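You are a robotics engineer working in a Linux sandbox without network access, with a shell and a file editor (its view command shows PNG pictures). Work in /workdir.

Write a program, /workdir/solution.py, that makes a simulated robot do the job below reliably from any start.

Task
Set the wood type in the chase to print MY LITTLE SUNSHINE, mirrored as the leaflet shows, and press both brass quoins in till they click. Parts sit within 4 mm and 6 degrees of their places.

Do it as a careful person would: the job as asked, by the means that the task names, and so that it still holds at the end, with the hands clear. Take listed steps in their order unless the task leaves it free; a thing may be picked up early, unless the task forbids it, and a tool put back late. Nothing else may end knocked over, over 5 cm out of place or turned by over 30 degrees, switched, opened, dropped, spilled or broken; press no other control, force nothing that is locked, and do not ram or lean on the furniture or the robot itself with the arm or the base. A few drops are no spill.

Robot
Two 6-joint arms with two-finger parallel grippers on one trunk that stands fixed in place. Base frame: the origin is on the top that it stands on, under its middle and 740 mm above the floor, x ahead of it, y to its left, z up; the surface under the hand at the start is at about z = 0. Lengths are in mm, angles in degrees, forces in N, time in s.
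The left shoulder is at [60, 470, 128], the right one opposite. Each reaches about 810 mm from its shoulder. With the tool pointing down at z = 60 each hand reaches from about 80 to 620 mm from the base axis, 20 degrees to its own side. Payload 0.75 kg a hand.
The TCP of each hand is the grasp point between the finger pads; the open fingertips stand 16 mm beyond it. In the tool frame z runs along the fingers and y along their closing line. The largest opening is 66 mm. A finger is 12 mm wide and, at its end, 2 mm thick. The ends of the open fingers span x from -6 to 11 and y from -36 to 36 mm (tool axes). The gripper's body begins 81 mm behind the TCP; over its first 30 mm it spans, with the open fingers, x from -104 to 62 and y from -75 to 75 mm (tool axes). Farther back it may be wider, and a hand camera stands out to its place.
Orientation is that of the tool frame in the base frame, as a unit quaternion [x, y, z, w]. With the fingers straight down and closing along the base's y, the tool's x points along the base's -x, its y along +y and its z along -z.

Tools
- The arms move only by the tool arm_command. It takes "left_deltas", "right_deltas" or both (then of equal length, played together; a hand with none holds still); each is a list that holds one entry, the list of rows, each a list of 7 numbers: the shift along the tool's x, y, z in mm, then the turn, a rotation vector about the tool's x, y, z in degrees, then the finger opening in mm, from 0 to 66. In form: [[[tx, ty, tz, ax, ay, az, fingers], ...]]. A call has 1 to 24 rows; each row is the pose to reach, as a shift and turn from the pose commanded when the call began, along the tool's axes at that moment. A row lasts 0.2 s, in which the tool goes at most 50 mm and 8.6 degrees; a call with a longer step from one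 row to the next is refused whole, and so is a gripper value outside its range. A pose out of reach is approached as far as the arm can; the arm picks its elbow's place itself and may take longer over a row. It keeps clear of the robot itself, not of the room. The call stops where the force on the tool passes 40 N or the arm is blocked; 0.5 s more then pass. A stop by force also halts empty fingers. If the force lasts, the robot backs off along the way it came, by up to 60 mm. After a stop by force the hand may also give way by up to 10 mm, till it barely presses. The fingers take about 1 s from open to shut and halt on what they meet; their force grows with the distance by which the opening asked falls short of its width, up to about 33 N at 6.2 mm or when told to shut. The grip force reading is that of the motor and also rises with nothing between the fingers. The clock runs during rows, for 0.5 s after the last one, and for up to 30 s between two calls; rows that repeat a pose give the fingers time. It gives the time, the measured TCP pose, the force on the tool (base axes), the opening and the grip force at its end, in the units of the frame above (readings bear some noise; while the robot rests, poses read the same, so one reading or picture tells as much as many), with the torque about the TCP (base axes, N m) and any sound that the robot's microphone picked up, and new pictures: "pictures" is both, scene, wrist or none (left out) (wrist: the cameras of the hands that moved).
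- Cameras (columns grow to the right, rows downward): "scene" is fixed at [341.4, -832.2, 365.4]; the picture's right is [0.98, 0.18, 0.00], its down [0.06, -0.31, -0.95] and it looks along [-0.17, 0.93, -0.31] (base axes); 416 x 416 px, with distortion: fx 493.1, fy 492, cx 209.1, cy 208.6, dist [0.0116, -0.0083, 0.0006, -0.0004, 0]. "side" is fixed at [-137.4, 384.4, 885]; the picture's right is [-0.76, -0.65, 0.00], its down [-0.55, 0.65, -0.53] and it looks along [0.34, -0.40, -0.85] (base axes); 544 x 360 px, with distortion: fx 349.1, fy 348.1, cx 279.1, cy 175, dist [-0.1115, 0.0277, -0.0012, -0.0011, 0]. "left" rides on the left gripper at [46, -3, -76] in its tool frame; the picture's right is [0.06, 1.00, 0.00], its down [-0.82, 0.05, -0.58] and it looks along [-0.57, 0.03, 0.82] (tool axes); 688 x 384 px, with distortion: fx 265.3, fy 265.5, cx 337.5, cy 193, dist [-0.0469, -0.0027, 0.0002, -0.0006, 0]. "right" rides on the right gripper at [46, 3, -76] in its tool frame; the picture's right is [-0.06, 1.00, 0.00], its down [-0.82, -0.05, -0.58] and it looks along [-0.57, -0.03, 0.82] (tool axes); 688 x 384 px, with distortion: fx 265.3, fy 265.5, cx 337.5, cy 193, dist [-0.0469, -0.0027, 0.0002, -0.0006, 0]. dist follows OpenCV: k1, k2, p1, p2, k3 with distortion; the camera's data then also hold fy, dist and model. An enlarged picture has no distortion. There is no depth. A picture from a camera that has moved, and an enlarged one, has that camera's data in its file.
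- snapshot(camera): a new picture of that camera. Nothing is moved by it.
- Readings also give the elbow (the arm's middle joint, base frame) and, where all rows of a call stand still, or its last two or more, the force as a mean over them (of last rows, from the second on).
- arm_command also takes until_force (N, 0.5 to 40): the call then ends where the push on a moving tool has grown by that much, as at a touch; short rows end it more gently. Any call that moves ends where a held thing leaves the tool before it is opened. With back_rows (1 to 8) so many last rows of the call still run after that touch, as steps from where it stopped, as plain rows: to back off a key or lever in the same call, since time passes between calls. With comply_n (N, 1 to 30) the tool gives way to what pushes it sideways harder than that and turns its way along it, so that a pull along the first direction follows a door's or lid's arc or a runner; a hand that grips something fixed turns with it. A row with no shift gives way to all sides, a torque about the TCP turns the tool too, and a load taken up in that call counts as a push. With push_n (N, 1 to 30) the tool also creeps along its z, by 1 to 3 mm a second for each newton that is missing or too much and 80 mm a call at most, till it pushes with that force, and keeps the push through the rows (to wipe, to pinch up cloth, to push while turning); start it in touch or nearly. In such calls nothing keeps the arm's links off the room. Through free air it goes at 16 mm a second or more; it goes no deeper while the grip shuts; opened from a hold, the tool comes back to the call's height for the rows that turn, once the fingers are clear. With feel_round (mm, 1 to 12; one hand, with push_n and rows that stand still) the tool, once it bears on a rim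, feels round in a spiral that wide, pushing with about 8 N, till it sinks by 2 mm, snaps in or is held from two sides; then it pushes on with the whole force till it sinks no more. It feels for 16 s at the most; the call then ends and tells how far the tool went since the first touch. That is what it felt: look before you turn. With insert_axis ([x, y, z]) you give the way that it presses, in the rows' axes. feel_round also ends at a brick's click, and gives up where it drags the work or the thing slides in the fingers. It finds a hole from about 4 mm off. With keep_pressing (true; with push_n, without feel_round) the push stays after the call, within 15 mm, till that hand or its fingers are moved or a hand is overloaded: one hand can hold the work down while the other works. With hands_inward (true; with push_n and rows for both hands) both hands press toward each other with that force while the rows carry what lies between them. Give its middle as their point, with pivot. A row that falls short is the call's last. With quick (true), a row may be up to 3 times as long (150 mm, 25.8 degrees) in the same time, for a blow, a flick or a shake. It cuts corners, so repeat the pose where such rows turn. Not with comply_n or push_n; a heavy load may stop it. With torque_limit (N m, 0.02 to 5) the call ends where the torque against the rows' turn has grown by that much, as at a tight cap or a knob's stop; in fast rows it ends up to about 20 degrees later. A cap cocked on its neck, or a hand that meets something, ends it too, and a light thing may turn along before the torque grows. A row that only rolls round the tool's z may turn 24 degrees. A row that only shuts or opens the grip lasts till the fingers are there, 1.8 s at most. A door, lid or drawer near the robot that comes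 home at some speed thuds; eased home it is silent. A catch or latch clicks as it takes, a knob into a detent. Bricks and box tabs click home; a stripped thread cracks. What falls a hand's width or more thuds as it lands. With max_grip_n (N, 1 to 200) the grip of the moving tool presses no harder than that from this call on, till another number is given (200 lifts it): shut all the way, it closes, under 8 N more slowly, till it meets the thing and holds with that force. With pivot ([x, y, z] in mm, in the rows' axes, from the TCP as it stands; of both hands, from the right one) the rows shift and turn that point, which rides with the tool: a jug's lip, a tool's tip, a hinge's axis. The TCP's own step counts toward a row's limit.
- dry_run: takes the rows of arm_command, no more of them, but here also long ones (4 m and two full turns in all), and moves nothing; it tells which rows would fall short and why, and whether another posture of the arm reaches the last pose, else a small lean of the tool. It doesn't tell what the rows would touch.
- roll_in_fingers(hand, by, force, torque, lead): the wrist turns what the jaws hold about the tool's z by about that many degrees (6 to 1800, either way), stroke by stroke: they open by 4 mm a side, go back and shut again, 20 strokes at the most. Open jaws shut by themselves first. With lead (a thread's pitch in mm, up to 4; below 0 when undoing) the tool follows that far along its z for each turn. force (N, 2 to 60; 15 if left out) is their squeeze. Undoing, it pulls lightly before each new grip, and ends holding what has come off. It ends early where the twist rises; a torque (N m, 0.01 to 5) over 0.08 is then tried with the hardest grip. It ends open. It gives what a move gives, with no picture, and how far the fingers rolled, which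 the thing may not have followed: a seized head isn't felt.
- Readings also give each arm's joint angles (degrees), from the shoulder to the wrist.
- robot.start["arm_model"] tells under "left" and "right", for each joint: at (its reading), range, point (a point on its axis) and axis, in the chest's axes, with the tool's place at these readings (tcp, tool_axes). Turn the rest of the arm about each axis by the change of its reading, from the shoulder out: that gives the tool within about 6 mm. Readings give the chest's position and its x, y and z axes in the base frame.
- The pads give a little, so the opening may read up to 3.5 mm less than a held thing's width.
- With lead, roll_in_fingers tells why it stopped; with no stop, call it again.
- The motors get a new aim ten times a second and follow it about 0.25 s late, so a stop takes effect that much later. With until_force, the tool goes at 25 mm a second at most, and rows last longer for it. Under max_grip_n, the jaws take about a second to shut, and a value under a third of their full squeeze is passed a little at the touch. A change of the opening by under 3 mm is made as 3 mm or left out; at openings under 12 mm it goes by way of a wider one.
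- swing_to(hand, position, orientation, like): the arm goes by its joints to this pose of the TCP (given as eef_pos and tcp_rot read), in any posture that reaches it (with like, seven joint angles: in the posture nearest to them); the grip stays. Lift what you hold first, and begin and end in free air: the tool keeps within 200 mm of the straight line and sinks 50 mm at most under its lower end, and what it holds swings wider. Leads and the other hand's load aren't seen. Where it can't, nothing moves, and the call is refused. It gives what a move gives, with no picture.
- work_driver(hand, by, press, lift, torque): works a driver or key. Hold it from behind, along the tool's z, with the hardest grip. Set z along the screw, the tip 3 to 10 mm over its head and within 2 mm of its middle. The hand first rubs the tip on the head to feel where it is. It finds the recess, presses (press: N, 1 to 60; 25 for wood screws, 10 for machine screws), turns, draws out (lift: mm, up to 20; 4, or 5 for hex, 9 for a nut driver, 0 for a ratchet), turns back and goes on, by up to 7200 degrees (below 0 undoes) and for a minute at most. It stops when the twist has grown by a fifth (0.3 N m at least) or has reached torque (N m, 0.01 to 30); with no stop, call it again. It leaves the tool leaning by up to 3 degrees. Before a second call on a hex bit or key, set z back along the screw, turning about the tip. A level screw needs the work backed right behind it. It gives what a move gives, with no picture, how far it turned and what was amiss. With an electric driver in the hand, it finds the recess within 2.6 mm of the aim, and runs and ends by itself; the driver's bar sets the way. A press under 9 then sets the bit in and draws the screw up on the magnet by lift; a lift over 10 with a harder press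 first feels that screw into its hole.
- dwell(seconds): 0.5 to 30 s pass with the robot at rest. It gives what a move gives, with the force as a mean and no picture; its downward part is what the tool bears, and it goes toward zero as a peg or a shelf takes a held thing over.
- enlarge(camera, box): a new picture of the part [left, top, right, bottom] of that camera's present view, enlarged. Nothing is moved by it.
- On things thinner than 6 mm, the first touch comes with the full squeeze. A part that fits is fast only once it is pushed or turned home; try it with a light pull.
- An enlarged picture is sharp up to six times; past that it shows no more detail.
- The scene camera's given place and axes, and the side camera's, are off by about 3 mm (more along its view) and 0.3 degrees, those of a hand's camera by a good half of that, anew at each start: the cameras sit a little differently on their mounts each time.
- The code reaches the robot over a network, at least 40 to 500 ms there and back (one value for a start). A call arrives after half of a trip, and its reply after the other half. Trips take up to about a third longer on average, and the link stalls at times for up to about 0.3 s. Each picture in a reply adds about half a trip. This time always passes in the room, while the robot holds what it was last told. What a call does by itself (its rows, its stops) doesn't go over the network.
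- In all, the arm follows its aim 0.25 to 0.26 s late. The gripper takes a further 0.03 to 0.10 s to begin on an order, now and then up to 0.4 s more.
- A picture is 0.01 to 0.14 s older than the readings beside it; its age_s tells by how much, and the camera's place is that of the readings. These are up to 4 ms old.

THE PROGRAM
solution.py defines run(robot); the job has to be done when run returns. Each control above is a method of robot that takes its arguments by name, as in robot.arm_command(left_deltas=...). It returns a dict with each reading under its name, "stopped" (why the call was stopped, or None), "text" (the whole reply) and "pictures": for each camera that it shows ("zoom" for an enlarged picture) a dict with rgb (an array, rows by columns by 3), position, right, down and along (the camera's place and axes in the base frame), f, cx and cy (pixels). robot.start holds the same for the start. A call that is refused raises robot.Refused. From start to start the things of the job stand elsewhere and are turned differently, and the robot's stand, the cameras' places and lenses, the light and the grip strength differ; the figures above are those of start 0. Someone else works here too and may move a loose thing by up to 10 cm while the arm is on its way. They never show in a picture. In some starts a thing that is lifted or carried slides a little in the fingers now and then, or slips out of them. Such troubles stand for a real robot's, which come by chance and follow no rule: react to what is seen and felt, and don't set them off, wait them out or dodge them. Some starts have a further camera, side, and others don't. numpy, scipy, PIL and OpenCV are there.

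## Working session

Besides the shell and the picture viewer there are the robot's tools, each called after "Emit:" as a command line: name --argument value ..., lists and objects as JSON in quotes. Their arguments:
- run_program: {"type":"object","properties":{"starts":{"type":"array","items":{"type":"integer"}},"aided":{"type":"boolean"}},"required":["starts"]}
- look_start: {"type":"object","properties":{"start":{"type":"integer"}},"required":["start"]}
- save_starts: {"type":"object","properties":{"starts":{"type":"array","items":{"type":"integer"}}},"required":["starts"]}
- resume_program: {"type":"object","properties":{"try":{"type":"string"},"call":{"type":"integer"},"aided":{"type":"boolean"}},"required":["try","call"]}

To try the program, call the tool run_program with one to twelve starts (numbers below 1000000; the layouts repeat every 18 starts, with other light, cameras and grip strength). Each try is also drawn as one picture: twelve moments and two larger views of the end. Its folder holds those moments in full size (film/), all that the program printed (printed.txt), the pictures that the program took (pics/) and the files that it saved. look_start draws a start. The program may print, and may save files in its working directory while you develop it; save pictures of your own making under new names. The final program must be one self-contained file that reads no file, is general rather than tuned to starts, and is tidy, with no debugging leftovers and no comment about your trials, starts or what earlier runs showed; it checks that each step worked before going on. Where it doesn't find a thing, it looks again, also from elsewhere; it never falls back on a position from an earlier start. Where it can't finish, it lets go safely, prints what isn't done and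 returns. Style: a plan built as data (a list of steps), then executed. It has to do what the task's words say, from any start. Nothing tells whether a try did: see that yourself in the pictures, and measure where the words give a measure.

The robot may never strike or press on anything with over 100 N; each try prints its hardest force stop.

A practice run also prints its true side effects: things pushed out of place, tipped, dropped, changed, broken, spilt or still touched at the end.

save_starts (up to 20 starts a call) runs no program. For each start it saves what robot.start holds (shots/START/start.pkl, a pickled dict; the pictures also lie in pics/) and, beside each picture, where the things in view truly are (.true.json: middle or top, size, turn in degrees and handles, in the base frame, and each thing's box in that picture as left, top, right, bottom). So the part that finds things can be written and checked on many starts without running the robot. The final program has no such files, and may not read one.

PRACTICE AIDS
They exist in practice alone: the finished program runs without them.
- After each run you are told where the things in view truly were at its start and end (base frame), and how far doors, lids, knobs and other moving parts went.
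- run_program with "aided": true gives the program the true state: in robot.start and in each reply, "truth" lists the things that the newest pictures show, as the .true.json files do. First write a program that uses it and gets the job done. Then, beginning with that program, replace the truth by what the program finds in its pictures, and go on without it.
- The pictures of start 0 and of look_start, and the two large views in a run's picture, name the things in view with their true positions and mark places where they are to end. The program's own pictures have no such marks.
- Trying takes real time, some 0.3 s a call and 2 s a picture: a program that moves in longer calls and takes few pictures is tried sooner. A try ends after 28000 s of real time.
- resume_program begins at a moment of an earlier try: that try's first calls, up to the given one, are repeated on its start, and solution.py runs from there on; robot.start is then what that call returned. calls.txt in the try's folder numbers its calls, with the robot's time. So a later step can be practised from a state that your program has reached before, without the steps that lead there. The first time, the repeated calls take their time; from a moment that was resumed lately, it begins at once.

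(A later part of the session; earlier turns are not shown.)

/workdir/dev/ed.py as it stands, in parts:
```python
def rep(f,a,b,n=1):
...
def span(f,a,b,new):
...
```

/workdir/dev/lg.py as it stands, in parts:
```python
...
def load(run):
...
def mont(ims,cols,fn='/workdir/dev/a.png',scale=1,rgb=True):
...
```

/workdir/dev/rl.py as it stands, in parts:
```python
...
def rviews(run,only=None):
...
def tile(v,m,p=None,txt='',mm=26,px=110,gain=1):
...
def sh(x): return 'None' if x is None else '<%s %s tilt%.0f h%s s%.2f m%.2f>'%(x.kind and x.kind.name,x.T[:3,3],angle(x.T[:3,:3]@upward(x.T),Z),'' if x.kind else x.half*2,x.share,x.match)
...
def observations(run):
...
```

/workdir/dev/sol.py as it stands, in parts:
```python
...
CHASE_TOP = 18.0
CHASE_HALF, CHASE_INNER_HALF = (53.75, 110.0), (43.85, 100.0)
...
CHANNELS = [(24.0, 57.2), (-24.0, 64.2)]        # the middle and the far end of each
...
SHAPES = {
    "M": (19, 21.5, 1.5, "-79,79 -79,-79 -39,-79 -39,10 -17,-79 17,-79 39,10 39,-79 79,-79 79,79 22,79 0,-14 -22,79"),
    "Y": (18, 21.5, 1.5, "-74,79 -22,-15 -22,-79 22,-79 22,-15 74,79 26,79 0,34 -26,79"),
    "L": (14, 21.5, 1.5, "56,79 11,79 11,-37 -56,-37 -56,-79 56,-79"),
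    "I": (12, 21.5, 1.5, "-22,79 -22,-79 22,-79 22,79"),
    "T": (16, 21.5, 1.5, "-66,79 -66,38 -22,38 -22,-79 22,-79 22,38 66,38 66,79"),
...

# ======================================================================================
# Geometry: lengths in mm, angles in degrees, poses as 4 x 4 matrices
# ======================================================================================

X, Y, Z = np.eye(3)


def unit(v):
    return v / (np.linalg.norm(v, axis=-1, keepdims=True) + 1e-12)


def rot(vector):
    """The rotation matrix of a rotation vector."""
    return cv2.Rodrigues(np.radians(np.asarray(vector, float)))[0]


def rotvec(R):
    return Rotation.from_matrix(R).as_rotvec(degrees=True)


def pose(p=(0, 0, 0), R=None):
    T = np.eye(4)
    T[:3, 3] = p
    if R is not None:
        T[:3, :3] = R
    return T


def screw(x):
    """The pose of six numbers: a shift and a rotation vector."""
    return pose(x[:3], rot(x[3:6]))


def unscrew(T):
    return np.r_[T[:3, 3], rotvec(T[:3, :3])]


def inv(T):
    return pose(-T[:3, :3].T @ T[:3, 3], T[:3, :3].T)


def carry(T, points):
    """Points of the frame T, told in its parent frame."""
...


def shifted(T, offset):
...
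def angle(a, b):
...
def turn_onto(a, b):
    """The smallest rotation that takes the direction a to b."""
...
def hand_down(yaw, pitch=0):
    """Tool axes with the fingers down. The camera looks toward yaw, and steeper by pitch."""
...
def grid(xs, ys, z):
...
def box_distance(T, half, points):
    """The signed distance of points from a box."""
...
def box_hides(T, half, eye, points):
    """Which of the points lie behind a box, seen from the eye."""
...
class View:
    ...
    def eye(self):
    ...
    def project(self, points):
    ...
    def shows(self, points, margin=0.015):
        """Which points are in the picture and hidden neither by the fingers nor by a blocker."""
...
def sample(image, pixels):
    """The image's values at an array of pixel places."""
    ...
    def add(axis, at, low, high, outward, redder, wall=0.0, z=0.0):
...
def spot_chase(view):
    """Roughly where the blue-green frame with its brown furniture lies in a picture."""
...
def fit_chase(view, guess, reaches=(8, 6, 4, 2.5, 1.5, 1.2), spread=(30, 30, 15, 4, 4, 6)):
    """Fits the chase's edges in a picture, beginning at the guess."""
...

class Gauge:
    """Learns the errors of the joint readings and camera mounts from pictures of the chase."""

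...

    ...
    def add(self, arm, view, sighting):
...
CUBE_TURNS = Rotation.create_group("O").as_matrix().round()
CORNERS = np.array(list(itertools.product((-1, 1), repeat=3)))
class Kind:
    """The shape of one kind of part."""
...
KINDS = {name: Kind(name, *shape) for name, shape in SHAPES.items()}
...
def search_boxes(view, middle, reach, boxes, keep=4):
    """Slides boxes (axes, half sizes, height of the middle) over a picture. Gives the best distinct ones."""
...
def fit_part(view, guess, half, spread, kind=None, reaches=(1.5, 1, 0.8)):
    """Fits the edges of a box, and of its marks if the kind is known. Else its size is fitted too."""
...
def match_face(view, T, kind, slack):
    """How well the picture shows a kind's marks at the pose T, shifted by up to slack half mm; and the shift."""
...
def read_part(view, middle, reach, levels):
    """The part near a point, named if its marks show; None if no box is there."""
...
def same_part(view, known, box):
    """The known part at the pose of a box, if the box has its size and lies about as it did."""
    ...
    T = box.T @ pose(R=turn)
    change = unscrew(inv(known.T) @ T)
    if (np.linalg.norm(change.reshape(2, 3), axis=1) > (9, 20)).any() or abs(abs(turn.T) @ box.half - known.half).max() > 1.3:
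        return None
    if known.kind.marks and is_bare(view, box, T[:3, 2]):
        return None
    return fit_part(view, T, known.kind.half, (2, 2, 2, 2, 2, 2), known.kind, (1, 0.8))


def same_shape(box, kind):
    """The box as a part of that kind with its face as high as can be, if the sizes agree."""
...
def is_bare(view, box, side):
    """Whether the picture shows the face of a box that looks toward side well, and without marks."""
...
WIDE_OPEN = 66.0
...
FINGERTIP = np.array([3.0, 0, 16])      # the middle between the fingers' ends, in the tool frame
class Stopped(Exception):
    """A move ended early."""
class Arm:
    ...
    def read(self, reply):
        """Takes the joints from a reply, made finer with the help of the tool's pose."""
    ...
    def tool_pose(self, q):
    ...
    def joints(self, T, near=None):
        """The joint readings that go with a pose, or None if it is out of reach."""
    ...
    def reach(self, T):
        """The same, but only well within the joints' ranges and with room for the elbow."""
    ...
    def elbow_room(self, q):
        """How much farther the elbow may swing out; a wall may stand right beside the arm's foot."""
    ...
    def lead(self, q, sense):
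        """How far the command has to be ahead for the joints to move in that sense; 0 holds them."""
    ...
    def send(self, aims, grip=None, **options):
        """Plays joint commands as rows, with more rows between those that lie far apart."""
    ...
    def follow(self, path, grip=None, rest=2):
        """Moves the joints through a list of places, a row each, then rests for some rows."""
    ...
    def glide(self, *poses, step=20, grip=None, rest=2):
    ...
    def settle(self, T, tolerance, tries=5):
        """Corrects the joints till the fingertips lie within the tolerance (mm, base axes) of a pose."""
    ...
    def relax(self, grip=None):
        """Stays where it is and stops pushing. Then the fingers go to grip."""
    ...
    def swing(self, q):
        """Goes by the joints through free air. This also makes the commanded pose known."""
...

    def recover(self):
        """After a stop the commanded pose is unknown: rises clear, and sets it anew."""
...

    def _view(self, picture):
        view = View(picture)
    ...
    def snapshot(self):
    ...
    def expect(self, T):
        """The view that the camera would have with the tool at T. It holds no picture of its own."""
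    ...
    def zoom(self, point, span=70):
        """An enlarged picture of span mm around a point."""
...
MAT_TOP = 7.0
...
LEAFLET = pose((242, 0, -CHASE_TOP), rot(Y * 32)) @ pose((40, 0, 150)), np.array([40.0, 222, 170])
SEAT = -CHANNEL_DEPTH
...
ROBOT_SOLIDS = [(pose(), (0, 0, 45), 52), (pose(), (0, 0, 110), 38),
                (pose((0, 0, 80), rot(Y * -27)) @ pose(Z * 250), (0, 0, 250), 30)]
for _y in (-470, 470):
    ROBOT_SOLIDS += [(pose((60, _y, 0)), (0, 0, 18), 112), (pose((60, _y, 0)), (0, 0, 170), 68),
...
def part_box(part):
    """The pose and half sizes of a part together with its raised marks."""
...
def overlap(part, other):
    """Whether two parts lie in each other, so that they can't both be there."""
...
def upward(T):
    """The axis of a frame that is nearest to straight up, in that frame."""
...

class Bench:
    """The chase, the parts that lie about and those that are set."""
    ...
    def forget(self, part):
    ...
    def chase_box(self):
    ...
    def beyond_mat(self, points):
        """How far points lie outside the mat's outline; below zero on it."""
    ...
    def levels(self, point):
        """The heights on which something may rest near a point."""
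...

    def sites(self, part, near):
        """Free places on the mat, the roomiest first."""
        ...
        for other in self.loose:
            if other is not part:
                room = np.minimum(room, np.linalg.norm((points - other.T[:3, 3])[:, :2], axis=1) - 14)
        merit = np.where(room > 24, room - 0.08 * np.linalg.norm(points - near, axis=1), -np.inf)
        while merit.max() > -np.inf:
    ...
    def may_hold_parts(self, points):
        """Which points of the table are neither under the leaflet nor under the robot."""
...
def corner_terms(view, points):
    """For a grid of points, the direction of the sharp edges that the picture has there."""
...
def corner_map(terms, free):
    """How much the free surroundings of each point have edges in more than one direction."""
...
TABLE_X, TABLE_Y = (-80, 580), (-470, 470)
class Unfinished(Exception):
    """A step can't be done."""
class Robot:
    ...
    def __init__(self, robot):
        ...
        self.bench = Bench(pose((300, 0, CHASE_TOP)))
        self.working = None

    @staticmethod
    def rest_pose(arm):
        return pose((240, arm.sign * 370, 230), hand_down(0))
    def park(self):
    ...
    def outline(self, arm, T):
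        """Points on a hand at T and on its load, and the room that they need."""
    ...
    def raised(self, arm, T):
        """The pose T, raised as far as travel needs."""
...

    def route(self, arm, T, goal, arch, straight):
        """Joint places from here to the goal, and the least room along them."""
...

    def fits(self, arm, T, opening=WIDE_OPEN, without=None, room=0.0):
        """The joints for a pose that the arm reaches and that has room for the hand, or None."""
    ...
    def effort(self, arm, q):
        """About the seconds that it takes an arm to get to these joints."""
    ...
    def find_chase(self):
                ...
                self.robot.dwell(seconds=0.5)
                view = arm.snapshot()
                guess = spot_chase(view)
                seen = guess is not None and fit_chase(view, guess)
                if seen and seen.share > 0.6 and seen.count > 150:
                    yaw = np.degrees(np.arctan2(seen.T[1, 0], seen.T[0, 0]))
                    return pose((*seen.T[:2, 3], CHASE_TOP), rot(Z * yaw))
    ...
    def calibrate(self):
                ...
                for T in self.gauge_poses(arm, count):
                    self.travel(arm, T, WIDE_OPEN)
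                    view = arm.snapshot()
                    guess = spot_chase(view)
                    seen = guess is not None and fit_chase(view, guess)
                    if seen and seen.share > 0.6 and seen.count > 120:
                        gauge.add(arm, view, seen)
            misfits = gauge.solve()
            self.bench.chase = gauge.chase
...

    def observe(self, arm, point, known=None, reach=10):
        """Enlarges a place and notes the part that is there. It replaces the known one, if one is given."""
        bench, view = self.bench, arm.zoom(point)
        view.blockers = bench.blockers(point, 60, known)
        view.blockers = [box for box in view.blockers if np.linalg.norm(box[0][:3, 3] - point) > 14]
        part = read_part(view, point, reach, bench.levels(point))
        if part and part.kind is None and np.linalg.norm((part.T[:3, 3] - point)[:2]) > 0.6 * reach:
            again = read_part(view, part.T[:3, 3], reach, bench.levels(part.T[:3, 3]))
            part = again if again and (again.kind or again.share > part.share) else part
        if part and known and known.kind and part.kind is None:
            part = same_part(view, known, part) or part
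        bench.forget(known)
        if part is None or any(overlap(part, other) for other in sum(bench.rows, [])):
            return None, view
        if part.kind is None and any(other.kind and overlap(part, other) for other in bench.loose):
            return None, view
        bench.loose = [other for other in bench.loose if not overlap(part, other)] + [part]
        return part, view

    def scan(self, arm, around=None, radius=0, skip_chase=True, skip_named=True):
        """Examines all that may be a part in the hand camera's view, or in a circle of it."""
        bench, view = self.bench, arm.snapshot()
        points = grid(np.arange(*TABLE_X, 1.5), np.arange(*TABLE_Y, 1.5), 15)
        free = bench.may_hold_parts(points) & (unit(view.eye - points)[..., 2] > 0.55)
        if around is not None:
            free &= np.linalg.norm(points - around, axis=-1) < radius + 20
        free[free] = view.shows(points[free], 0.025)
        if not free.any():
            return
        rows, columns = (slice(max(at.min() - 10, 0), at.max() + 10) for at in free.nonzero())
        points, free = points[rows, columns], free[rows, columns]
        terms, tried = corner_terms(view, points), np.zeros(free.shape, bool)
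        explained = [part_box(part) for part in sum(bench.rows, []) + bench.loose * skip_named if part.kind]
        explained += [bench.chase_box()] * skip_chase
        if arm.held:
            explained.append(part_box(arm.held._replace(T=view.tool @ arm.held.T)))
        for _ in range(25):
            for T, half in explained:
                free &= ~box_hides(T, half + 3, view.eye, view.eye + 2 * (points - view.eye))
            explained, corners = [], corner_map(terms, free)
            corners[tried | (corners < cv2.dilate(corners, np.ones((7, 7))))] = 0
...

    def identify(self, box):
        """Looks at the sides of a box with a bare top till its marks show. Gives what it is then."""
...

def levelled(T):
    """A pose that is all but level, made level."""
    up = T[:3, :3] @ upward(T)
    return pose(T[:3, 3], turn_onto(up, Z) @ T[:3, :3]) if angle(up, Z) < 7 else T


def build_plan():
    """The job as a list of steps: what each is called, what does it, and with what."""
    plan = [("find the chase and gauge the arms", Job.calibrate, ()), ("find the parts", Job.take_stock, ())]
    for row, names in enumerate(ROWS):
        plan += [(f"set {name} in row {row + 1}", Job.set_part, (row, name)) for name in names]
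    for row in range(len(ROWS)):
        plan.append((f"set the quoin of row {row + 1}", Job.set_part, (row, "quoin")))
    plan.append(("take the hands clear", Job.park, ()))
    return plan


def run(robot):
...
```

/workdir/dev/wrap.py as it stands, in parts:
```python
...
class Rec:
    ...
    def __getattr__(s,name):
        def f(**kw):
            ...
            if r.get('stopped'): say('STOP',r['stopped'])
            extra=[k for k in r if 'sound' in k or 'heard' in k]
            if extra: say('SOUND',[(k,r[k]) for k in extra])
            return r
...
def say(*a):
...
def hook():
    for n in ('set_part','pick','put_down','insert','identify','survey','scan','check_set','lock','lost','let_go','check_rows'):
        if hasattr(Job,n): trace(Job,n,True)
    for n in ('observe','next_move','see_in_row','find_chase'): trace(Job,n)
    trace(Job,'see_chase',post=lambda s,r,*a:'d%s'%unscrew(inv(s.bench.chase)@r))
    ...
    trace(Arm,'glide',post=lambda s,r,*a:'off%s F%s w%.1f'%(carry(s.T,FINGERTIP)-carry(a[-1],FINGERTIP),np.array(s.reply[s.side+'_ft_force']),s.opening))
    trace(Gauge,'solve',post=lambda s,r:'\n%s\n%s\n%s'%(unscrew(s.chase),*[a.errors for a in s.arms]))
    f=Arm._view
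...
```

```bash
cd /workdir/dev; python - <<'E'
from ed import *
# ---------- travel with via points
span('g_look.py','    def route(self','    def fits(self','''    def arc(self, arm, start, goal, arch, straight):
        """Joint places from start to goal on an arch that high, and the least room along them."""
        here, there = arm.tool_pose(start)[:3, 3], arm.tool_pose(goal)[:3, 3]
        count = int(max((np.linalg.norm(there - here) + 2 * arch) / 38, abs(goal - start).max() / 8)) + 2
        path, room = [], np.inf
        for t in np.arange(1, count + 1) / count:
            q = start + t * (goal - start)
            T = arm.tool_pose(q)
            wanted = here + t * (there - here) + Z * arch * min(1, 4 * t, 4 - 4 * t)
            T[:3, 3] = wanted if straight else np.r_[T[:2, 3], wanted[2]]
            q = arm.joints(T, q)
            if q is None or q[2] < 8 or q[4] > 124 or arm.elbow_room(q) < min(0, arm.elbow_room(start)):
                return None, -np.inf
            path.append(q)
            if t < 1:
                points, needs = self.outline(arm, T)
                room = min(room, (self.bench.distance(points) - needs).min())
        return path, room

    def route(self, arm, start, goal):
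        """The lowest way from start to goal that has ample room, else the roomiest; None if none has any."""
        best, most = None, -1.0
        for arch, straight in itertools.product((0, 25, 70, 140), (True, False)):
            path, room = self.arc(arm, start, goal, arch, straight)
            if room > most:
                best, most = path, room
            if room > 8:
                break
        return best

    def travel(self, arm, T, grip=None):
        """Takes a hand to a pose in free air, directly or by way of a place above the mat."""
        if self.working is not arm:
            self.park()
            self.working = arm
        goal = arm.joints(T)
        if goal is None:
            raise Stopped("out of reach")
        path = self.route(arm, arm.q, goal)
        for x, y, roll in itertools.product((250, 170), (220, 120), (arm.q[5], goal[5])):
            if path is None:
                via = np.r_[arm.joints(pose((x, arm.sign * y, 170), hand_down(0)))[:5], roll]
                legs = self.route(arm, arm.q, via), self.route(arm, via, goal)
                path = sum(legs, []) if all(legs) else None
        if path is None:
            raise Stopped("no way with room")
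        arm.follow(path, grip, rest=3)

    def look_from(self, arm, T):
        """Takes the open hand to a pose. False if it didn't get there."""
        try:
            self.travel(arm, T, WIDE_OPEN)
        except Stopped:
            self.working.recover()
            return False
        return True

''')
rep('g_look.py','''                    self.travel(arm, T, WIDE_OPEN)
                    view = arm.snapshot()
                    guess = spot_chase(view)
                    seen = guess is not None and fit_chase(view, guess)
                    if seen and seen.share > 0.6 and seen.count > 120:
                        gauge.add(arm, view, seen)
''','''                    if self.look_from(arm, T):
                        view = arm.snapshot()
                        seen = sight_chase(view)
                        if seen:
                            gauge.add(arm, view, seen)
''')
rep('g_look.py','''                view = arm.snapshot()
                guess = spot_chase(view)
                seen = guess is not None and fit_chase(view, guess)
                if seen and seen.share > 0.6 and seen.count > 150:
''','''                seen = sight_chase(arm.snapshot())
                if seen:
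''')
rep('c_chase.py','''class Gauge:''','''def sight_chase(view):
    """The chase wherever it is in a picture; None unless it shows well."""
    guess = spot_chase(view)
    seen = guess is not None and fit_chase(view, guess)
    return seen if seen and seen.share > 0.6 and seen.count > 140 else None


class Gauge:''')
rep('g_look.py','''        self.working = None

    @staticmethod''','''        self.working = None
        self.random = np.random.default_rng(0)

    @staticmethod''')
span('g_look.py','    def observe(self','    def identify(self','''    def observe(self, arm, point, known=None, reach=10):
        """Enlarges a place and notes the part that is there. It replaces the known one, if one is given."""
        bench, view = self.bench, arm.zoom(point, 2 * reach + 50)
        view.blockers = [box for box in bench.blockers(point, 60, known) if np.linalg.norm(box[0][:3, 3] - point) > 14]
        part = read_part(view, point, reach, bench.levels(point))
        if part and part.kind is None and np.linalg.norm((part.T[:3, 3] - point)[:2]) > 0.6 * reach:
            again = read_part(view, part.T[:3, 3], 8, bench.levels(part.T[:3, 3]))
            part = again if again and (again.kind or again.share > part.share) else part
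        if part and known and part.kind is None:
            part = same_part(view, known, part) or part
        bench.forget(known)
        if part is None or any(overlap(part, other) for other in sum(bench.rows, [])):
            return None, view
        part = rested(view, part, bench.levels(part.T[:3, 3]))
        if part.kind is None and any(other.kind and overlap(part, other) for other in bench.loose):
            return None, view
        bench.loose = [other for other in bench.loose if not overlap(part, other)] + [part]
        return part, view

    def scan(self, arm, doubt):
        """Examines all that may be a part in the hand camera's view.

        With a doubt of 1 the chase is searched too, with 2 also the parts that have a name."""
        bench, view = self.bench, arm.snapshot()
        points = grid(np.arange(*TABLE_X, 1.5), np.arange(*TABLE_Y, 1.5), 15)
        free = bench.may_hold_parts(points) & (unit(view.eye - points)[..., 2] > 0.55)
        free[free] = view.shows(points[free], 0.025)
        if not free.any():
            return
        rows, columns = (slice(max(at.min() - 10, 0), at.max() + 10) for at in free.nonzero())
        points, free = points[rows, columns], free[rows, columns]
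        terms, tried = corner_terms(view, points), np.zeros(free.shape, bool)
        explained = [part_box(part) for part in sum(bench.rows, []) + bench.loose * (doubt < 2) if part.kind]
        explained += [bench.chase_box()] * (doubt < 1) + POST
        for _ in range(25):
            for T, half in explained:
                free &= ~box_hides(T, half + 3, view.eye, view.eye + 1.2 * (points - view.eye))
            explained, corners = [], corner_map(terms, free)
            corners[tried | (corners < cv2.dilate(corners, np.ones((7, 7))))] = 0
            best = np.unravel_index(corners.argmax(), corners.shape)
            if corners[best] < 0.18:
                break
            tried |= np.linalg.norm(points - points[best], axis=-1) < 14
            if view.shows(points[best] + 11 * CORNERS).mean() > 0.7:
                part, _ = self.observe(arm, points[best], reach=16)
                explained = [part_box(part)] if part else []

    def survey(self, done, near=None, doubt=0):
        """Looks over the table, the mat first, or only around a point, till done() says so."""
        cells = grid(np.arange(*TABLE_X, 25), np.arange(*TABLE_Y, 25), 15).reshape(-1, 3)
        cells = cells[self.bench.may_hold_parts(cells)]
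        if near is None:
            wanted = np.exp(-np.maximum(self.bench.beyond_mat(cells), 0) / 120)
        else:
            wanted = np.exp(-(np.linalg.norm(cells - near, axis=1) / 110) ** 2) * 4
        options = []
        for x, y, yaw in itertools.product(np.arange(-10, 480, 70) + 70 * self.random.random(),
                                           np.arange(-20, 400, 90) + 40 * self.random.random(), range(-90, 181, 90)):
            for arm in self.arms:
                T = pose((x, arm.sign * y, 150), hand_down(yaw, 10))
                q = self.fits(arm, T, room=15)
                if q is not None:
                    view = arm.expect(T)
                    view.blockers = POST
                    seen = view.shows(cells[:, None] + 16 * CORNERS[1::2]).all(1)
                    options.append((arm, T, q, seen & (unit(view.eye - cells)[:, 2] > 0.66)))
        while options and not done():
            merits = [wanted[seen].sum() / (6 + self.effort(arm, q)) for arm, _, q, seen in options]
            arm, T, _, seen = options.pop(np.argmax(merits))
            if wanted[seen].sum() < 1.5:
                break
            if self.look_from(arm, T):
                wanted[seen] = 0
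                self.scan(arm, doubt)

''')
span('g_look.py','    def identify(self','',"""    def side_view(self, box, sides, used):
        \"\"\"An arm, a pose and a new line of sight that show some of these sides of a box; or None.\"\"\"
        middle, options, choices = box.T[:3, 3], [], []
        for heading, height in itertools.product(range(0, 360, 30), (42, 58)):
            way = rot(Z * heading) @ rot(Y * -height) @ X
            gain = sum(np.clip((way @ side - 0.3) / 0.3, 0, 1) for side in sides)
            if gain > 0.3 and all(angle(way, other) > 15 for other in used):
                for arm, pitch, aside, distance in itertools.product(self.arms, (0, -20), (0, -40, 40), (200, 160)):
                    R = hand_down(heading + 180 + aside, pitch)
                    options.append((gain, arm, pose(middle + distance * way - R @ arm.mount[:3, 3], R), way))
        blockers = self.bench.blockers(middle, 80, box) + [(self.bench.chase @ LEAFLET[0], LEAFLET[1])] + POST
        for gain, arm, T, way in sorted(options, key=lambda option: -option[0]):
            view = arm.expect(T)
            view.blockers = blockers
            if len(choices) < 30 and arm.sign * T[1, 3] > -120:
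                q = self.fits(arm, T, room=12) if view.shows(carry(box.T, CORNERS * box.half)).mean() > 0.8 else None
                if q is not None:
                    choices.append((gain / (6 + self.effort(arm, q)), (arm, T, way)))
        return max(choices, key=lambda choice: choice[0], default=(0, None))[1]

    def identify(self, box):
        \"\"\"Looks at the sides of a box till its marks show. Gives what is there, and whether all sides are bare.\"\"\"
        up = upward(box.T)
        sides = [box.T[:3, :3] @ side for side in np.vstack([np.eye(3), -np.eye(3)]) if side @ up == 0]
        used = []
        while sides and len(used) < 7 and (choice := self.side_view(box, sides, used)):
            arm, T, way = choice
            used.append(way)
            if self.look_from(arm, T):
                box, view = self.observe(arm, box.T[:3, 3], box)
                if box is None or box.kind:
                    return box, False
                sides = [side for side in sides if not is_bare(view, box, side)]
        return box, not sides
""")
rep('f_bench.py','''for _y in (-470''','''POST = [(T, np.add(half, (radius, radius, 0)) * (0.85, 0.85, 1)) for T, half, radius in ROBOT_SOLIDS]
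for _y in (-470''')
rep('f_bench.py','''class Bench:''','''def levelled(T):
    """A pose that is all but level, made level."""
    up = T[:3, :3] @ upward(T)
    return pose(T[:3, 3], turn_onto(up, Z) @ T[:3, :3]) if angle(up, Z) < 6 else T


def rested(view, part, levels):
    """A part that lies flat, moved along the line of sight toward the level that it is nearest to."""
    T, half = part_box(part._replace(T=levelled(part.T)))
    rise = min((level - (T[2, 3] - abs(T[2, :3]) @ half) for level in levels), key=abs)
    if abs(T[2, :3]).max() < 0.9999 or abs(rise) > 5:
        return part
    ray = T[:3, 3] - view.eye
    return part._replace(T=shifted(levelled(part.T), 0.8 * rise * ray / ray[2]))


class Bench:''')
rep('d_parts.py','''    if known.kind.marks and is_bare(view, box, T[:3, 2]):
        return None
    return fit_part(view, T, known.kind.half, (2, 2, 2, 2, 2, 2), known.kind, (1, 0.8))
''','''    if known.kind is None:
        return box._replace(T=T, half=(abs(turn.T) @ box.half + known.half) / 2)
    if known.kind.marks and is_bare(view, box, T[:3, 2]):
        return None
    return fit_part(view, T, known.half, (2, 2, 2, 2, 2, 2), known.kind, (1, 0.8))
''')
rep('d_parts.py','''    change = unscrew(inv(known.T) @ T)
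    if (np.linalg.norm(change.reshape(2, 3), axis=1) > (9, 20)).any() or abs(abs(turn.T) @ box.half - known.half).max() > 1.3:
''','''    if (apart(known.T, T) > (9, 20)).any() or abs(abs(turn.T) @ box.half - known.half).max() > 1.3:
''')
rep('a_geometry.py','''def carry(T''','''def apart(A, B):
    """The distance and the angle between two poses."""
    return np.linalg.norm(unscrew(inv(A) @ B).reshape(2, 3), axis=1)


def carry(T''')
span('e_arm.py','    def recover(self','    def _view','''    def press(self, force):
        """Pushes along the fingers with a force, and tells whether something clicked."""
        rows = {f"{self.side}_deltas": [[[0] * 6 + [self.grip]] * 20]}
        self.read(self.robot.arm_command(**rows, push_n=force))
        return "click" in self.reply["text"]

    def recover(self):
        """After a stop or a push the commanded pose is unknown: rises clear, and sets it anew."""
        self.aim, self.sense = self.q + self.lead(self.q, 0), np.zeros(6)
        for _ in range(4):
            if carry(self.T, FINGERTIP)[2] < 75:
                with contextlib.suppress(Stopped):
                    self.glide(shifted(self.T, Z * 45), step=10)
                self.aim = self.q + self.lead(self.q, 0)
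        self.swing(self.q)

''')
open('/workdir/src/h_job.py','w').write('''

# ======================================================================================
# Choosing moves
# ======================================================================================

GRIP_HEIGHT = 12.5              # of the fingers' ends above the foot of a part that stands
SIDES = [X, -X, Y, -Y, Z, -Z]
TIPPING = (40, -40, 50, -50)    # a part taken at such a lean is put down a quarter turn further

# One handling of a part: the tool's pose in the part's frame, the opening, and where it goes.
Move = namedtuple("Move", "arm grasp opening site")


def grasps(part, leans):
    """Tool poses in a part's frame: across a level axis, leaning about it by these angles."""
    up = upward(part.T)
    standing = up[2] > 0.5
    tip = up * max(0, (GRIP_HEIGHT if standing else 9) - abs(up) @ part.half)
    for lean, across in itertools.product(leans, SIDES):
        if across @ up == 0:
            # On a narrow block the fingers keep off the side that goes against its neighbour.
            aside = -X * max(0, 8.5 - part.half[0]) * (standing and across[1] != 0)
            along = -rot(across * lean) @ up
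            R = np.column_stack([np.cross(across, along), across, along])
            yield pose(tip + aside - R @ FINGERTIP, R)


def width_held(part, grasp):
    return 2 * abs(grasp[:3, 1]) @ part_box(part)[1]


def hover(T):
    """The pose from which the hand looks at what it is to take at T."""
    return shifted(T @ pose(-Z * 38), Z * 22)


def resting(part, up, site, yaw):
    """The pose of a part that rests at a site with its axis up on top."""
    turn = next(turn for turn in CUBE_TURNS if turn[2] @ up > 0.5)
    middle, half = part_box(part._replace(T=pose()))
    return pose(site + Z * (abs(up) @ half), rot(Z * yaw) @ turn) @ inv(middle)


def strain(q):
    """A cost for postures with the elbow nearly straight."""
    return max(0, 50 - q[2]) / 10


class Planner(Robot):
    """Finds the grasps and sites by which a part can get to its slot."""

    def holds(self, part, leans):
        """The ways in which an arm can take a part: the cost, the joints and the move so far."""
        for grasp in grasps(part, leans):
            T, width = part.T @ grasp, width_held(part, grasp)
            for spare in (12, 6):
                if all(self.bench.room(at, width + spare, part) > 0 for at in (T, shifted(T, Z * 18))):
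                    for arm in self.arms:
                        q = arm.reach(T) if arm.sign * T[1, 3] > -140 else None
                        if q is not None and self.fits(arm, hover(T)) is not None:
                            cost = self.effort(arm, q) + (12 - spare) / 2 + strain(q)
                            yield cost, q, Move(arm, grasp, width + spare, None)
                    break

    def direct_move(self, part, slot):
        """The best way to take a standing part straight to its slot, or None."""
        options = []
        if part.T[2, 2] > 0.97:
            for cost, q, move in self.holds(part, [0]):
                if abs(move.grasp[1, 1]) > 0.5:
                    there = [move.arm.reach(shifted(slot @ move.grasp, Z * height)) for height in (0, 42)]
                    if all(joints is not None for joints in there):
                        options.append((cost + abs(there[0] - q).max() / 40 + 2 * strain(there[1]), move))
        return min(options, key=lambda option: option[0], default=(0, None))[1]

    def interim_move(self, part, near, holds, ups, goes_on=lambda part: True):
        """A move to a free site, with one of these axes up, after which goes_on holds for the part."""
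        holds, loose = list(holds), self.bench.loose
        self.bench.forget(part)
        try:
            for site in itertools.islice(self.bench.sites(near), 14):
                options = []
                for (cost, q, move), up, yaw in itertools.product(holds, ups, range(0, 360, 30)):
                    if up @ move.grasp[:3, 2] < -0.6 and abs(up @ move.grasp[:3, 1]) < 0.2:
                        T = resting(part, up, site, yaw)
                        there = self.fits(move.arm, T @ move.grasp, move.opening, room=1)
                        if there is not None and move.arm.sign * site[1] > -140:
                            options.append((cost + abs(there - q).max() / 40 + strain(there), move._replace(site=T)))
                for _, move in sorted(options, key=lambda option: option[0])[:8]:
                    above = move.arm.reach(shifted(move.site @ move.grasp, Z * 45))
                    if above is not None and goes_on(part._replace(T=move.site)):
                        return move
        finally:
            self.bench.loose = loose
        return None

    def shift_move(self, part):
        """A move that takes a part to a free site just as it lies."""
        holds = self.holds(part, (0, -15, 15, -30, 30))
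        return self.interim_move(part, part.T[:3, 3], holds, [upward(part.T)])

    def tip_move(self, part):
        """A move that lays a part on another of its sides."""
        ups = [side for side in SIDES if side @ upward(part.T) == 0]
        return self.interim_move(part, part.T[:3, 3], self.holds(part, TIPPING), ups)

    def next_move(self, part, slot):
        """The move that brings a part nearer to its slot: straight there, stood up first, or handed on."""
        up, near = upward(part.T), (part.T[:3, 3] + slot[:3, 3]) / 2

        def can_set(part):
            return self.direct_move(part, slot) is not None

        def righting(part):
            return [hold for hold in self.holds(part, TIPPING) if hold[2].grasp[2, 2] < 0]

        if up[2] > 0.5:
            return (self.direct_move(part, slot)
                    or self.interim_move(part, near, self.holds(part, [0]), [Z], can_set)
                    or self.interim_move(part, near, self.holds(part, (-30, -15, 15, 30)), [Z], can_set)
                    or self.shift_move(part))
        if up[2] < -0.5:
            return self.tip_move(part) or self.shift_move(part)
        return (self.interim_move(part, near, righting(part), [Z], can_set)
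                or self.interim_move(part, near, righting(part), [Z])
                or self.interim_move(part, near, self.holds(part, (0, -20, 20)), [up], righting)
                or self.shift_move(part))
''')
rep('f_bench.py','def sites(self, part, near):','def sites(self, near):')
rep('f_bench.py','''            if other is not part:
                room = np.minimum(room, np.linalg.norm((points - other.T[:3, 3])[:, :2], axis=1) - 14)
''','''            room = np.minimum(room, np.linalg.norm((points - other.T[:3, 3])[:, :2], axis=1) - 14)
''')
open('/workdir/src/i_job.py','w').write('''

# ======================================================================================
# The job
# ======================================================================================

ROWS = [["M", "Y", "blank", "L", "I", "T", "T", "L", "E"], ["S", "U", "N", "S", "H", "I", "N", "E", "heart"]]
NEEDED = Counter(sum(ROWS, ["quoin"] * len(ROWS)))
SPARES = Counter(name for name in SHAPES if name not in NEEDED)
IN_ROW = rot(Z * -90)           # a set part's axes in the chase: the top of its letter points away
GRIP_FORCE = 22
PRESS_FORCES = (14, 22, 28, 30)


class Job(Planner):
    """Sets the type and locks it."""

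    def __init__(self, robot):
        super().__init__(robot)
        self.lost_at = None         # where a part was last missed or dropped
        self.puzzles = []           # boxes whose marks didn't show, each with whether all its sides are bare
        self.clicked = set()

    # ---------------------------------------------------------------- stock

    def missing(self, wanted=NEEDED):
        return wanted - Counter(part.kind.name for part in self.bench.parts if part.kind)

    def take_stock(self):
        self.survey(lambda: len(self.bench.parts) >= (NEEDED + SPARES).total())
        self.identify_all()

    def identify_all(self):
        """Names the boxes that have no name yet, for as long as parts are missing."""
        while self.missing():
            boxes = [box for box in self.bench.loose
                     if box.kind is None and not any(overlap(box, other) for other, _ in self.puzzles)]
            if not boxes:
                return
            box, bare = self.identify(min(boxes, key=lambda box: box.T[1, 3] * -self.working.sign))
            blank = bare and self.missing()["blank"] and same_shape(box, KINDS["blank"])
            if blank:
                self.bench.forget(box)
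                self.bench.loose.append(blank)
            elif box and box.kind is None:
                self.puzzles.append((box, bare))

    def turn_puzzles(self, found):
        """Lays the boxes whose marks don't show where they can be seen from all sides, or on another side."""
        puzzles, self.puzzles = self.puzzles, []
        for box in self.bench.loose:
            for puzzle, bare in puzzles:
                if box.kind is None and overlap(box, puzzle):
                    move = (bare and self.tip_move(box)) or self.shift_move(box)
                    if move and self.handle(box, move) and found():
                        return

    def find(self, name, near):
        """A loose part of that name: one that stands if there is one, else the nearest. Searches if need be."""

        def known():
            return [part for part in self.bench.loose if part.kind is KINDS[name]]

        def found():
            if not known():
                self.identify_all()
            return bool(known())

        for doubt in (1, 1, 2, 2):
            if not found() and self.lost_at is not None:
                self.survey(found, self.lost_at, doubt)
            if not found() and not self.missing(SPARES):
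                self.turn_puzzles(found)
            if not found():
                self.survey(found, None, doubt)
            if not found() and doubt > 1:
                self.turn_puzzles(found)
        if not found():
            raise Unfinished(f"no {name} was found")
        return min(known(), key=lambda part: np.linalg.norm(part.T[:3, 3] - near) - 500 * part.T[2, 2])

    # ---------------------------------------------------------------- handling

    def handle(self, part, move, row=None):
        """Carries out a move, to its site or into a row. False if it didn't get that far."""
        try:
            if not self.pick(part, move):
                return False
            if move.site is None:
                self.insert(move, row)
            else:
                self.put_down(move)
            return True
        except Stopped as stop:
            print(f"A move was stopped and is begun anew: {stop}")
            self.clear_hand()
            return False

    def clear_hand(self):
        """Gets the working hand into free air, and lays down what it still holds."""
        arm = self.working
        for _ in range(3):
            self.lost_at = carry(arm.T, FINGERTIP) * (1, 1, 0)
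            arm.recover()
            if not (arm.held and grips(arm, arm.held, inv(arm.held.T))):
                arm.held = None
                return
            self.measure_held(arm)
            grasp = inv(arm.held.T)
            hold = 0, arm.q, Move(arm, grasp, width_held(arm.held, grasp) + 12, None)
            move = self.interim_move(arm.held, arm.T[:3, 3], [hold], SIDES)
            if move:
                with contextlib.suppress(Stopped):
                    return self.put_down(move)
        raise Unfinished("a part couldn't be laid down")

    def pick(self, part, move):
        """Looks at a part once more, takes it and lifts it. False if it wasn't as expected."""
        arm = move.arm
        self.travel(arm, hover(part.T @ move.grasp), WIDE_OPEN)
        seen, _ = self.observe(arm, part.T[:3, 3], part)
        if seen is None or seen.kind is not part.kind:
            self.lost_at = part.T[:3, 3]
            return False
        if part.kind and part.kind.symmetric and seen.T[:3, 0] @ part.T[:3, 0] < 0:
            self.bench.forget(seen)
            seen = seen._replace(T=seen.T @ pose(R=rot(Z * 180)))
            self.bench.loose.append(seen)
        if (apart(part.T, seen.T) > (7, 12)).any():
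            return False
        T = seen.T @ move.grasp
        arm.glide(shifted(T, Z * 18), grip=move.opening)
        arm.settle(shifted(T, Z * 18), (1.5, 1.5, 4), 2)
        arm.glide(T, step=8)
        arm.settle(T, 1.2, 3)
        arm.relax()
        middle = carry(inv(arm.T), seen.T[:3, 3])
        arm.send([arm.aim] * 2, 0, max_grip_n=GRIP_FORCE)
        if not grips(arm, part, move.grasp):
            self.let_go(arm, move.opening)
            return False
        self.bench.forget(seen)
        arm.held = seen._replace(T=pose(middle * (1, 0, 1), move.grasp[:3, :3].T))
        arm.glide(shifted(T, Z * 8), self.raised(arm, T), step=12, rest=0)
        return True

    def let_go(self, arm, opening):
        """Opens the fingers and rises clear."""
        arm.relax()
        arm.held = None
        arm.send([arm.aim], opening)
        arm.glide(shifted(arm.T, Z * 14), shifted(arm.T, Z * 55), step=14)

    def measure_held(self, arm):
        """Finds how the part really sits in the fingers."""
        held = arm.held
        if not grips(arm, held, inv(held.T)):
            raise Stopped("the part has left the fingers")
        view = arm.zoom(carry(arm.T, held.T[:3, 3]), 56)
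        view.T = view.mount
        middle, across = held.T[:3, 3], abs(held.T[1, :3]) > 0.7
        boxes = [(rot(Y * turn) @ held.T[:3, :3], held.half, middle[2] + depth)
                 for turn in range(-30, 31, 3) for depth in (-4, 0, 4, 8)]
        spread = np.r_[np.where(across, 2, 3), np.where(across, 5, 0.8)]
        guesses = [held.T] + [T for _, T, _ in search_boxes(view, middle, 8, boxes, 3)]
        fits = [fit_part(view, T, held.half, spread, held.kind) for T in guesses]
        best = max(filter(None, fits), key=lambda fit: fit.share + fit.match, default=None)
        if best and best.share + best.match > 0.6:
            arm.held = best
        return best

    def put_down(self, move):
        """Carries the held part to its site, sets it down and looks how it came to rest."""
        arm = move.arm
        self.travel(arm, self.raised(arm, move.site @ move.grasp))
        self.measure_held(arm)
        part, T = arm.held._replace(T=move.site), move.site @ inv(arm.held.T)
        if self.fits(arm, T, move.opening, room=-2) is None:
            T = move.site @ move.grasp
            T = shifted(T, Z * (MAT_TOP - carry(T @ arm.held.T, CORNERS * part.half)[:, 2].min()))
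        arm.glide(shifted(T, Z * 5), step=12)
        arm.settle(shifted(T, Z * 5), 2, 2)
        arm.glide(shifted(T, -Z), step=3)
        arm.relax()
        arm.held = None
        self.bench.loose.append(part)
        arm.send([arm.aim], move.opening)
        arm.glide(shifted(T, Z * 18))
        arm.glide(hover(T), step=14, grip=WIDE_OPEN)
        if self.observe(arm, move.site[:3, 3], part, 14)[0] is None:
            self.lost_at = move.site[:3, 3]

    # ---------------------------------------------------------------- the rows

    def slot(self, row, kind, tight=False):
        """A row's next place in the chase's frame: by the last part, or as if the row were pushed tight."""
        parts = self.bench.rows[row]
        start = -CHASE_INNER_HALF[1] + sum(2 * part.half[0] for part in parts)
        if parts and not tight:
            start = max(start - 1, carry(inv(self.bench.chase), parts[-1].T[:3, 3])[1] + parts[-1].half[0])
        return pose((CHANNELS[row][0], start + kind.half[0], SEAT + kind.half[2]), IN_ROW)

    def see_chase(self, arm):
        """The chase's pose as this hand sees it from where it is."""
        view, chase = arm.snapshot(), self.bench.chase
        view.blockers = self.bench.blockers(chase[:3, 3], 200)
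        if arm.held:
            view.blockers.append(part_box(arm.held._replace(T=view.tool @ arm.held.T)))
        seen = fit_chase(view, chase, (3, 2.1, 1.5, 1.2), (2, 0.05, 0.5, 0.1, 0.2, 0.5))
        return seen.T if seen and seen.share > 0.5 and seen.count > 60 else chase

    def insert(self, move, row):
        """Sets the held part into its row. It goes in on a lean, low edge first, and is swept to that wall."""
        arm, kind = move.arm, move.arm.held.kind
        slot = self.slot(row, kind)
        foot = slot[:3, 3] - Z * kind.half[2]
        tight = self.slot(row, kind, tight=True)[1, 3] - slot[1, 3]
        last = kind.name == "quoin"
        self.travel(arm, self.raised(arm, self.bench.chase @ shifted(slot, Y * 4) @ move.grasp))
        for side in (1, -1, 1):
            self.measure_held(arm)
            chase = self.see_chase(arm)

            def tool(x, y, z, lean=0):
                placed = pose(foot + (side * x, y, z), rot(Y * side * lean)) @ pose(-foot) @ slot
                return chase @ placed @ inv(arm.held.T)

            arm.glide(tool(-2.5, 4, 28, 6))
            arm.settle(tool(-2.5, 4, 28, 6), (2, 1.5, 3), 3)
            arm.glide(tool(-2.5, 4, 13, 6), step=6)
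            y = tight + 1.3 if last else 4
            if last:
                arm.glide(tool(-2.5, tight - 2, 13, 6), step=2)
            arm.settle(tool(-2.5, y, 13, 6), (1.2, 0.7 if last else 1.5, 2.5), 4)
            arm.glide(tool(-2.5, y, 5, 6), tool(3, y, 4, 6), tool(1.5, y, -1.5, 2), tool(0, y, -2), step=2.5)
            if carry(inv(chase) @ arm.T @ arm.held.T, -Z * kind.half[2])[2] < SEAT + (6.5 if last else 4):
                break
            arm.glide(tool(0, y, 20), tool(0, 4, 34), step=10)
        if not last:
            arm.glide(tool(0, min(tight, 0) - 2.5, -0.5), step=2)
        part = arm.held._replace(T=self.bench.chase @ inv(chase) @ arm.T @ arm.held.T)
        self.let_go(arm, move.opening)
        self.check_set(arm, row, part)

    def check_set(self, arm, row, part):
        """Looks whether a part that was let go sits in its row; else it is a loose one again."""
        bench = self.bench
        slot = bench.chase @ self.slot(row, part.kind, tight=True)
        seen = self.see_in_row(arm.zoom(slot[:3, 3]), part.kind, slot)
        if seen:
            if bench.rows[row]:
                before = bench.rows[row].pop()
                bench.rows[row].append(before._replace(T=bench.chase @ self.slot(row, before.kind, tight=True)))
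            bench.rows[row].append(seen)
        elif self.observe(arm, part.T[:3, 3], reach=14)[0] is None:
            self.lost_at = part.T[:3, 3]

    def see_in_row(self, view, kind, T):
        """The part as the view shows it, if it sits in its channel at the pose T or a little before it."""
        bench = self.bench
        view.blockers = [box for box in bench.blockers(T[:3, 3], 70) if np.linalg.norm(box[0][:3, 3] - T[:3, 3]) > 8]
        view.blockers.append(bench.chase_box())
        lifts = (0, 3) if kind.name == "quoin" else (0,)
        fits = [fit_part(view, T @ pose((shift, 0, lift)), kind.half, (2, 1.5, 1.5, 1.5, 1.5, 2), kind)
                for shift in (0, 2, -2, -4) for lift in lifts]
        best = max(filter(None, fits), key=lambda fit: fit.share + fit.match, default=None)
        if best and (best.match > kind.least_match or (best.share > 0.7 and not kind.marks)):
            off = unscrew(inv(T) @ best.T) + (2, 0, -lifts[-1] / 2, 0, 0, 0)
            if (abs(off) < (5.5, 3, 3.5 + lifts[-1] / 2, 5, 5, 5)).all():
                return best if kind.name == "quoin" else rested(view, best, [CHASE_TOP + SEAT])
        return None

    def set_part(self, row, name):
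        """Brings a part into the next place of a row, by as many moves as that takes."""
        count = len(self.bench.rows[row])
        for _ in range(16):
            slot = self.bench.chase @ self.slot(row, KINDS[name])
            part = self.find(name, slot[:3, 3])
            strays = [other for other in self.bench.loose
                      if other is not part and box_distance(*self.bench.chase_box(), other.T[:3, 3] * (1, 1, 0.5)) < 3]
            move = strays and self.shift_move(strays[0])
            if move:
                self.handle(strays[0], move)
            elif move := self.next_move(part, slot):
                self.handle(part, move, row)
            else:
                raise Unfinished(f"no hand can take the {name}")
            if len(self.bench.rows[row]) > count:
                return
        raise Unfinished(f"the {name} didn't go into its place")

    def lock(self, row):
        """Presses a row's quoin down with the shut fingers, harder each time, till it clicks."""
        quoin = self.bench.rows[row][-1]
        top = carry(quoin.T, Z * quoin.half[2])
        options = []
        for arm, yaw in itertools.product(self.arms, range(0, 360, 90)):
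            R = self.bench.chase[:3, :3] @ hand_down(yaw)
            T = pose(top - R @ FINGERTIP, R)
            q = arm.reach(shifted(T, Z * 45))
            if q is not None:
                options.append((self.effort(arm, q) + 5 * strain(q) + 3 * (yaw % 180 > 0), arm, T))
        _, arm, T = min(options, key=lambda option: option[0])
        self.travel(arm, shifted(T, Z * 45), 0)
        arm.glide(shifted(T, Z * 6), step=12)
        arm.settle(shifted(T, Z * 6), (1.2, 1.2, 2), 4)
        arm.glide(shifted(T, -Z * 2), step=3)
        for force in PRESS_FORCES:
            if arm.press(force):
                self.clicked.add(row)
                break
        arm.recover()
        if row not in self.clicked:
            raise Unfinished("the quoin didn't click")


def grips(arm, part, grasp):
    """Whether the fingers' opening agrees with the part that they are to hold."""
    return -4.5 < arm.opening - width_held(part, grasp) < 2


def build_plan():
    """The job as a list of steps: what each is called, what does it, and with what."""
    plan = [("find the chase and gauge the arms", Job.calibrate, ()), ("find the parts", Job.take_stock, ())]
    for row, names in enumerate(ROWS):
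        plan += [(f"set {name} in row {row + 1}", Job.set_part, (row, name)) for name in names]
    for row in range(len(ROWS)):
        plan += [(f"set the quoin of row {row + 1}", Job.set_part, (row, "quoin")),
                 (f"press the quoin of row {row + 1} in", Job.lock, (row,))]
    plan.append(("take the hands clear", Job.park, ()))
    return plan


def run(robot):
    job, plan = Job(robot), build_plan()
    for number, (title, action, arguments) in enumerate(plan):
        try:
            action(job, *arguments)
        except Unfinished as trouble:
            print(f"Not done ({trouble}): " + "; ".join(step[0] for step in plan[number:]))
            return
    print("All steps are done.")
''')
s=open('wrap.py').read()
s=s.replace("'let_go','check_rows')","'let_go','check_rows','clear_hand','turn_puzzles')").replace("'observe','next_move',","'observe','next_move','shift_move','tip_move',")
s=s.replace("    trace(Gauge,","    trace(Arm,'press',post=lambda s,r,*a:'tip%s %s'%(carry(s.T,FINGERTIP),s.reply['text'].replace('\\n','|')))\n    trace(Arm,'recover',True)\n    trace(Gauge,")
s=s.replace("            extra=[k for k in r if 'sound' in k or 'heard' in k]\n            if extra: say('SOUND',[(k,r[k]) for k in extra])","            extra=[l for l in r.get('text','').split('\\n') if not l.startswith(('t:','left_','right_','chest','taken')) and name=='arm_command']\n            if extra: say('TEXT',extra)")
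open('wrap.py','w').write(s)
E
python mk.py dev; python -m pyflakes sol.py 2>&1 | head; python - <<'E'
import sys;sys.path.insert(0,'/workdir/dev')
from rl import *
L=load(11);print([e for e in L if e['name']=='arm_command'][5]['r']['text'])
V=rviews(10,only=[145,135,164,165,172,159,179,233]);O={n:p for n,p,_,l in observations(10)}
for n,v in V.items():
    t=time.time();p=O[n];v.blockers=[b for b in v.bench.blockers(p,60) if np.linalg.norm(b[0][:3,3]-p)>14];print(n,p,sh(read_part(v,p,16,v.bench.levels(p))),'%.1f'%(time.time()-t))
E
```

```text
python3.13: No module named pyflakes
t: 461.6
left_eef_pos: [243.0, 357.8, 237.4]
left_tcp_rot: [-0.039, 0.998, -0.048, 0.014]
left_ft_force: [3.5, -2.3, -2.7]
left_mean force: [3.38, -2.11, -3.11]
left_torque: [-0.14, -0.14, 0.02]
left_grip_width: 66.0
left_finger_force: 0.1
left_joint angles: [27.8, -30.1, 0.0, 116.5, 4.0, 89.7, 32.3]
left_elbow: [-28.0, 515.8, 417.0]
right_eef_pos: [83.0, -200.4, 31.9]
right_tcp_rot: [0.267, 0.963, 0.021, 0.009]
right_ft_force: [0.7, 5.0, -4.2]
right_mean force: [0.41, 5.69, -5.46]
right_torque: [-0.24, 0.05, -0.03]
right_grip_width: 34.0
right_finger_force: 0.0
right_joint angles: [86.2, -3.9, 0.0, 135.7, -1.9, 46.0, 118.4]
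right_elbow: [63.0, -430.9, 430.9]
right joints allow a turn about the tool's z of: [50.0, -290.0]
chest position: [0.0, 0.0, 127.9]
chest axes: [[1.0, 0.0, 0.0], [0.0, 1.0, 0.0], [0.0, 0.0, 1.0]]
135 [ 158.5 -282.5   15. ] None 0.2
145 [173.5 323.5  15. ] None 0.2
159 [ 347.5 -101.    15. ] <Y [ 349.1 -118.    15.5] tilt0 h s0.89 m0.98> 0.2
164 [ 158.5 -297.5   15. ] None 1.1
165 [ 124. -305.   15.] <E [ 139.  -302.3   15.1] tilt17 h s0.78 m0.96> 0.9
172 [ 161.5 -315.5   15. ] <None [ 132.5 -302.6    5.8] tilt5 h[21.2 22.5 12.9] s0.71 m0.00> 1.1
179 [ 152.5 -327.5   15. ] None 1.0
233 [436.5  47.9  13.7] <None [439.   49.8  13.7] tilt2 h[19.4 21.8 15.3] s0.93 m0.00> 0.2
```

```bash
cd /workdir/dev; cat > v1.py <<'E'
from rl import *
V=rviews(10,only=[233]);v=V[233]
p=read_part(v,np.array([437,48,14.]),10,[7]);print(sh(p))
box=p;ims=[];kind=KINDS['quoin']
for turn in CUBE_TURNS:
    if np.abs(abs(turn.T) @ box.half - kind.half).max() < 1.8:
        T = box.T @ pose(R=turn)
        T = T @ pose(Z * (abs(turn[:, 2]) @ box.half - kind.half[2]))
        m,s=match_face(v,T,kind,3)
        if m>.3:
            f=fit_part(v,T@pose(s),kind.half,(3,3,3,4,4,4),kind);print(m,s,sh(f),match_face(v,f.T,kind,2))
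            for TT in (T@pose(s),f.T):
              pts=carry(TT,grid(np.arange(-9,9,.1),np.arange(-12,12,.1),10).transpose(1,0,2));im=sample(v.rgb,v.project(pts))
              for r in kind.marks: cv2.polylines(im,[np.int32((r+[9,12])*10)],True,(0,255,255))
              ims.append(im)
mont(ims[:2]+[tile(v,p.T[:3,3],f,'',px=240)],3,scale=1)
E
python v1.py
```

```text
<None [439.1  49.9  13.9] tilt2 h[19.4 21.8 15.3] s0.93 m0.00>
0.6483240127563477 [0.5 0.5 0. ] <quoin [437.1  46.4  10. ] tilt1 h s0.91 m0.34> (0.7174340486526489, array([0.5, 0.5, 0. ]))
0.6483240127563477 [-0.5 -0.5  0. ] <quoin [437.1  46.4  10. ] tilt1 h s0.91 m0.33> (0.7170107960700989, array([-0.5, -0.5,  0. ]))
```

View /workdir/dev/a.png

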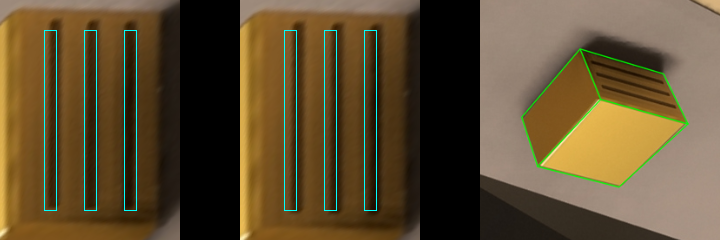

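```bash
cd /workdir/dev; cat > v8.py <<'E'
from rl import *
import sol
kind=KINDS['quoin'];obs=[]
for run,cs in ((10,[(437,48),(386,34)]),(9,[(330,108),(366,-172)])):
    O=[(n,p) for n,p,_,l in observations(run) if any(np.hypot(*(p[:2]-c))<16 for c in cs)][:22]
    V=rviews(run,only=[n for n,_ in O])
    for n,p in O:
        v=V[n];b=read_part(v,p,14,[7])
        if b and b.share>.8:
            b=b if b.kind else same_shape(b._replace(half=b.half+.3),kind)
            if b: obs.append((v,b))
for bev in (.14,.3,.45,.6):
    sol.BEVEL=bev;r=[]
    for v,b in obs:
        k=Kind('q',16,20,0,'');f=fit_part(v,b.T,k.half,(6,6,6,3,3,3),k);f=fit_part(v,f.T,k.half,(6,6,6,3,3,3),k);r.append((f.T[2,3]-14,f.share))
    r=np.array(r);print(bev,len(r),np.median(r,0),r.std(0))
E
python v8.py
```

```text
0.14 23 [-3.1  0.9] [2.  0.1]
0.3 23 [0.2 0.9] [2.2 0.1]
0.45 23 [3.4 0.9] [2.6 0.1]
0.6 23 [6.7 0.9] [3.  0.1]
```

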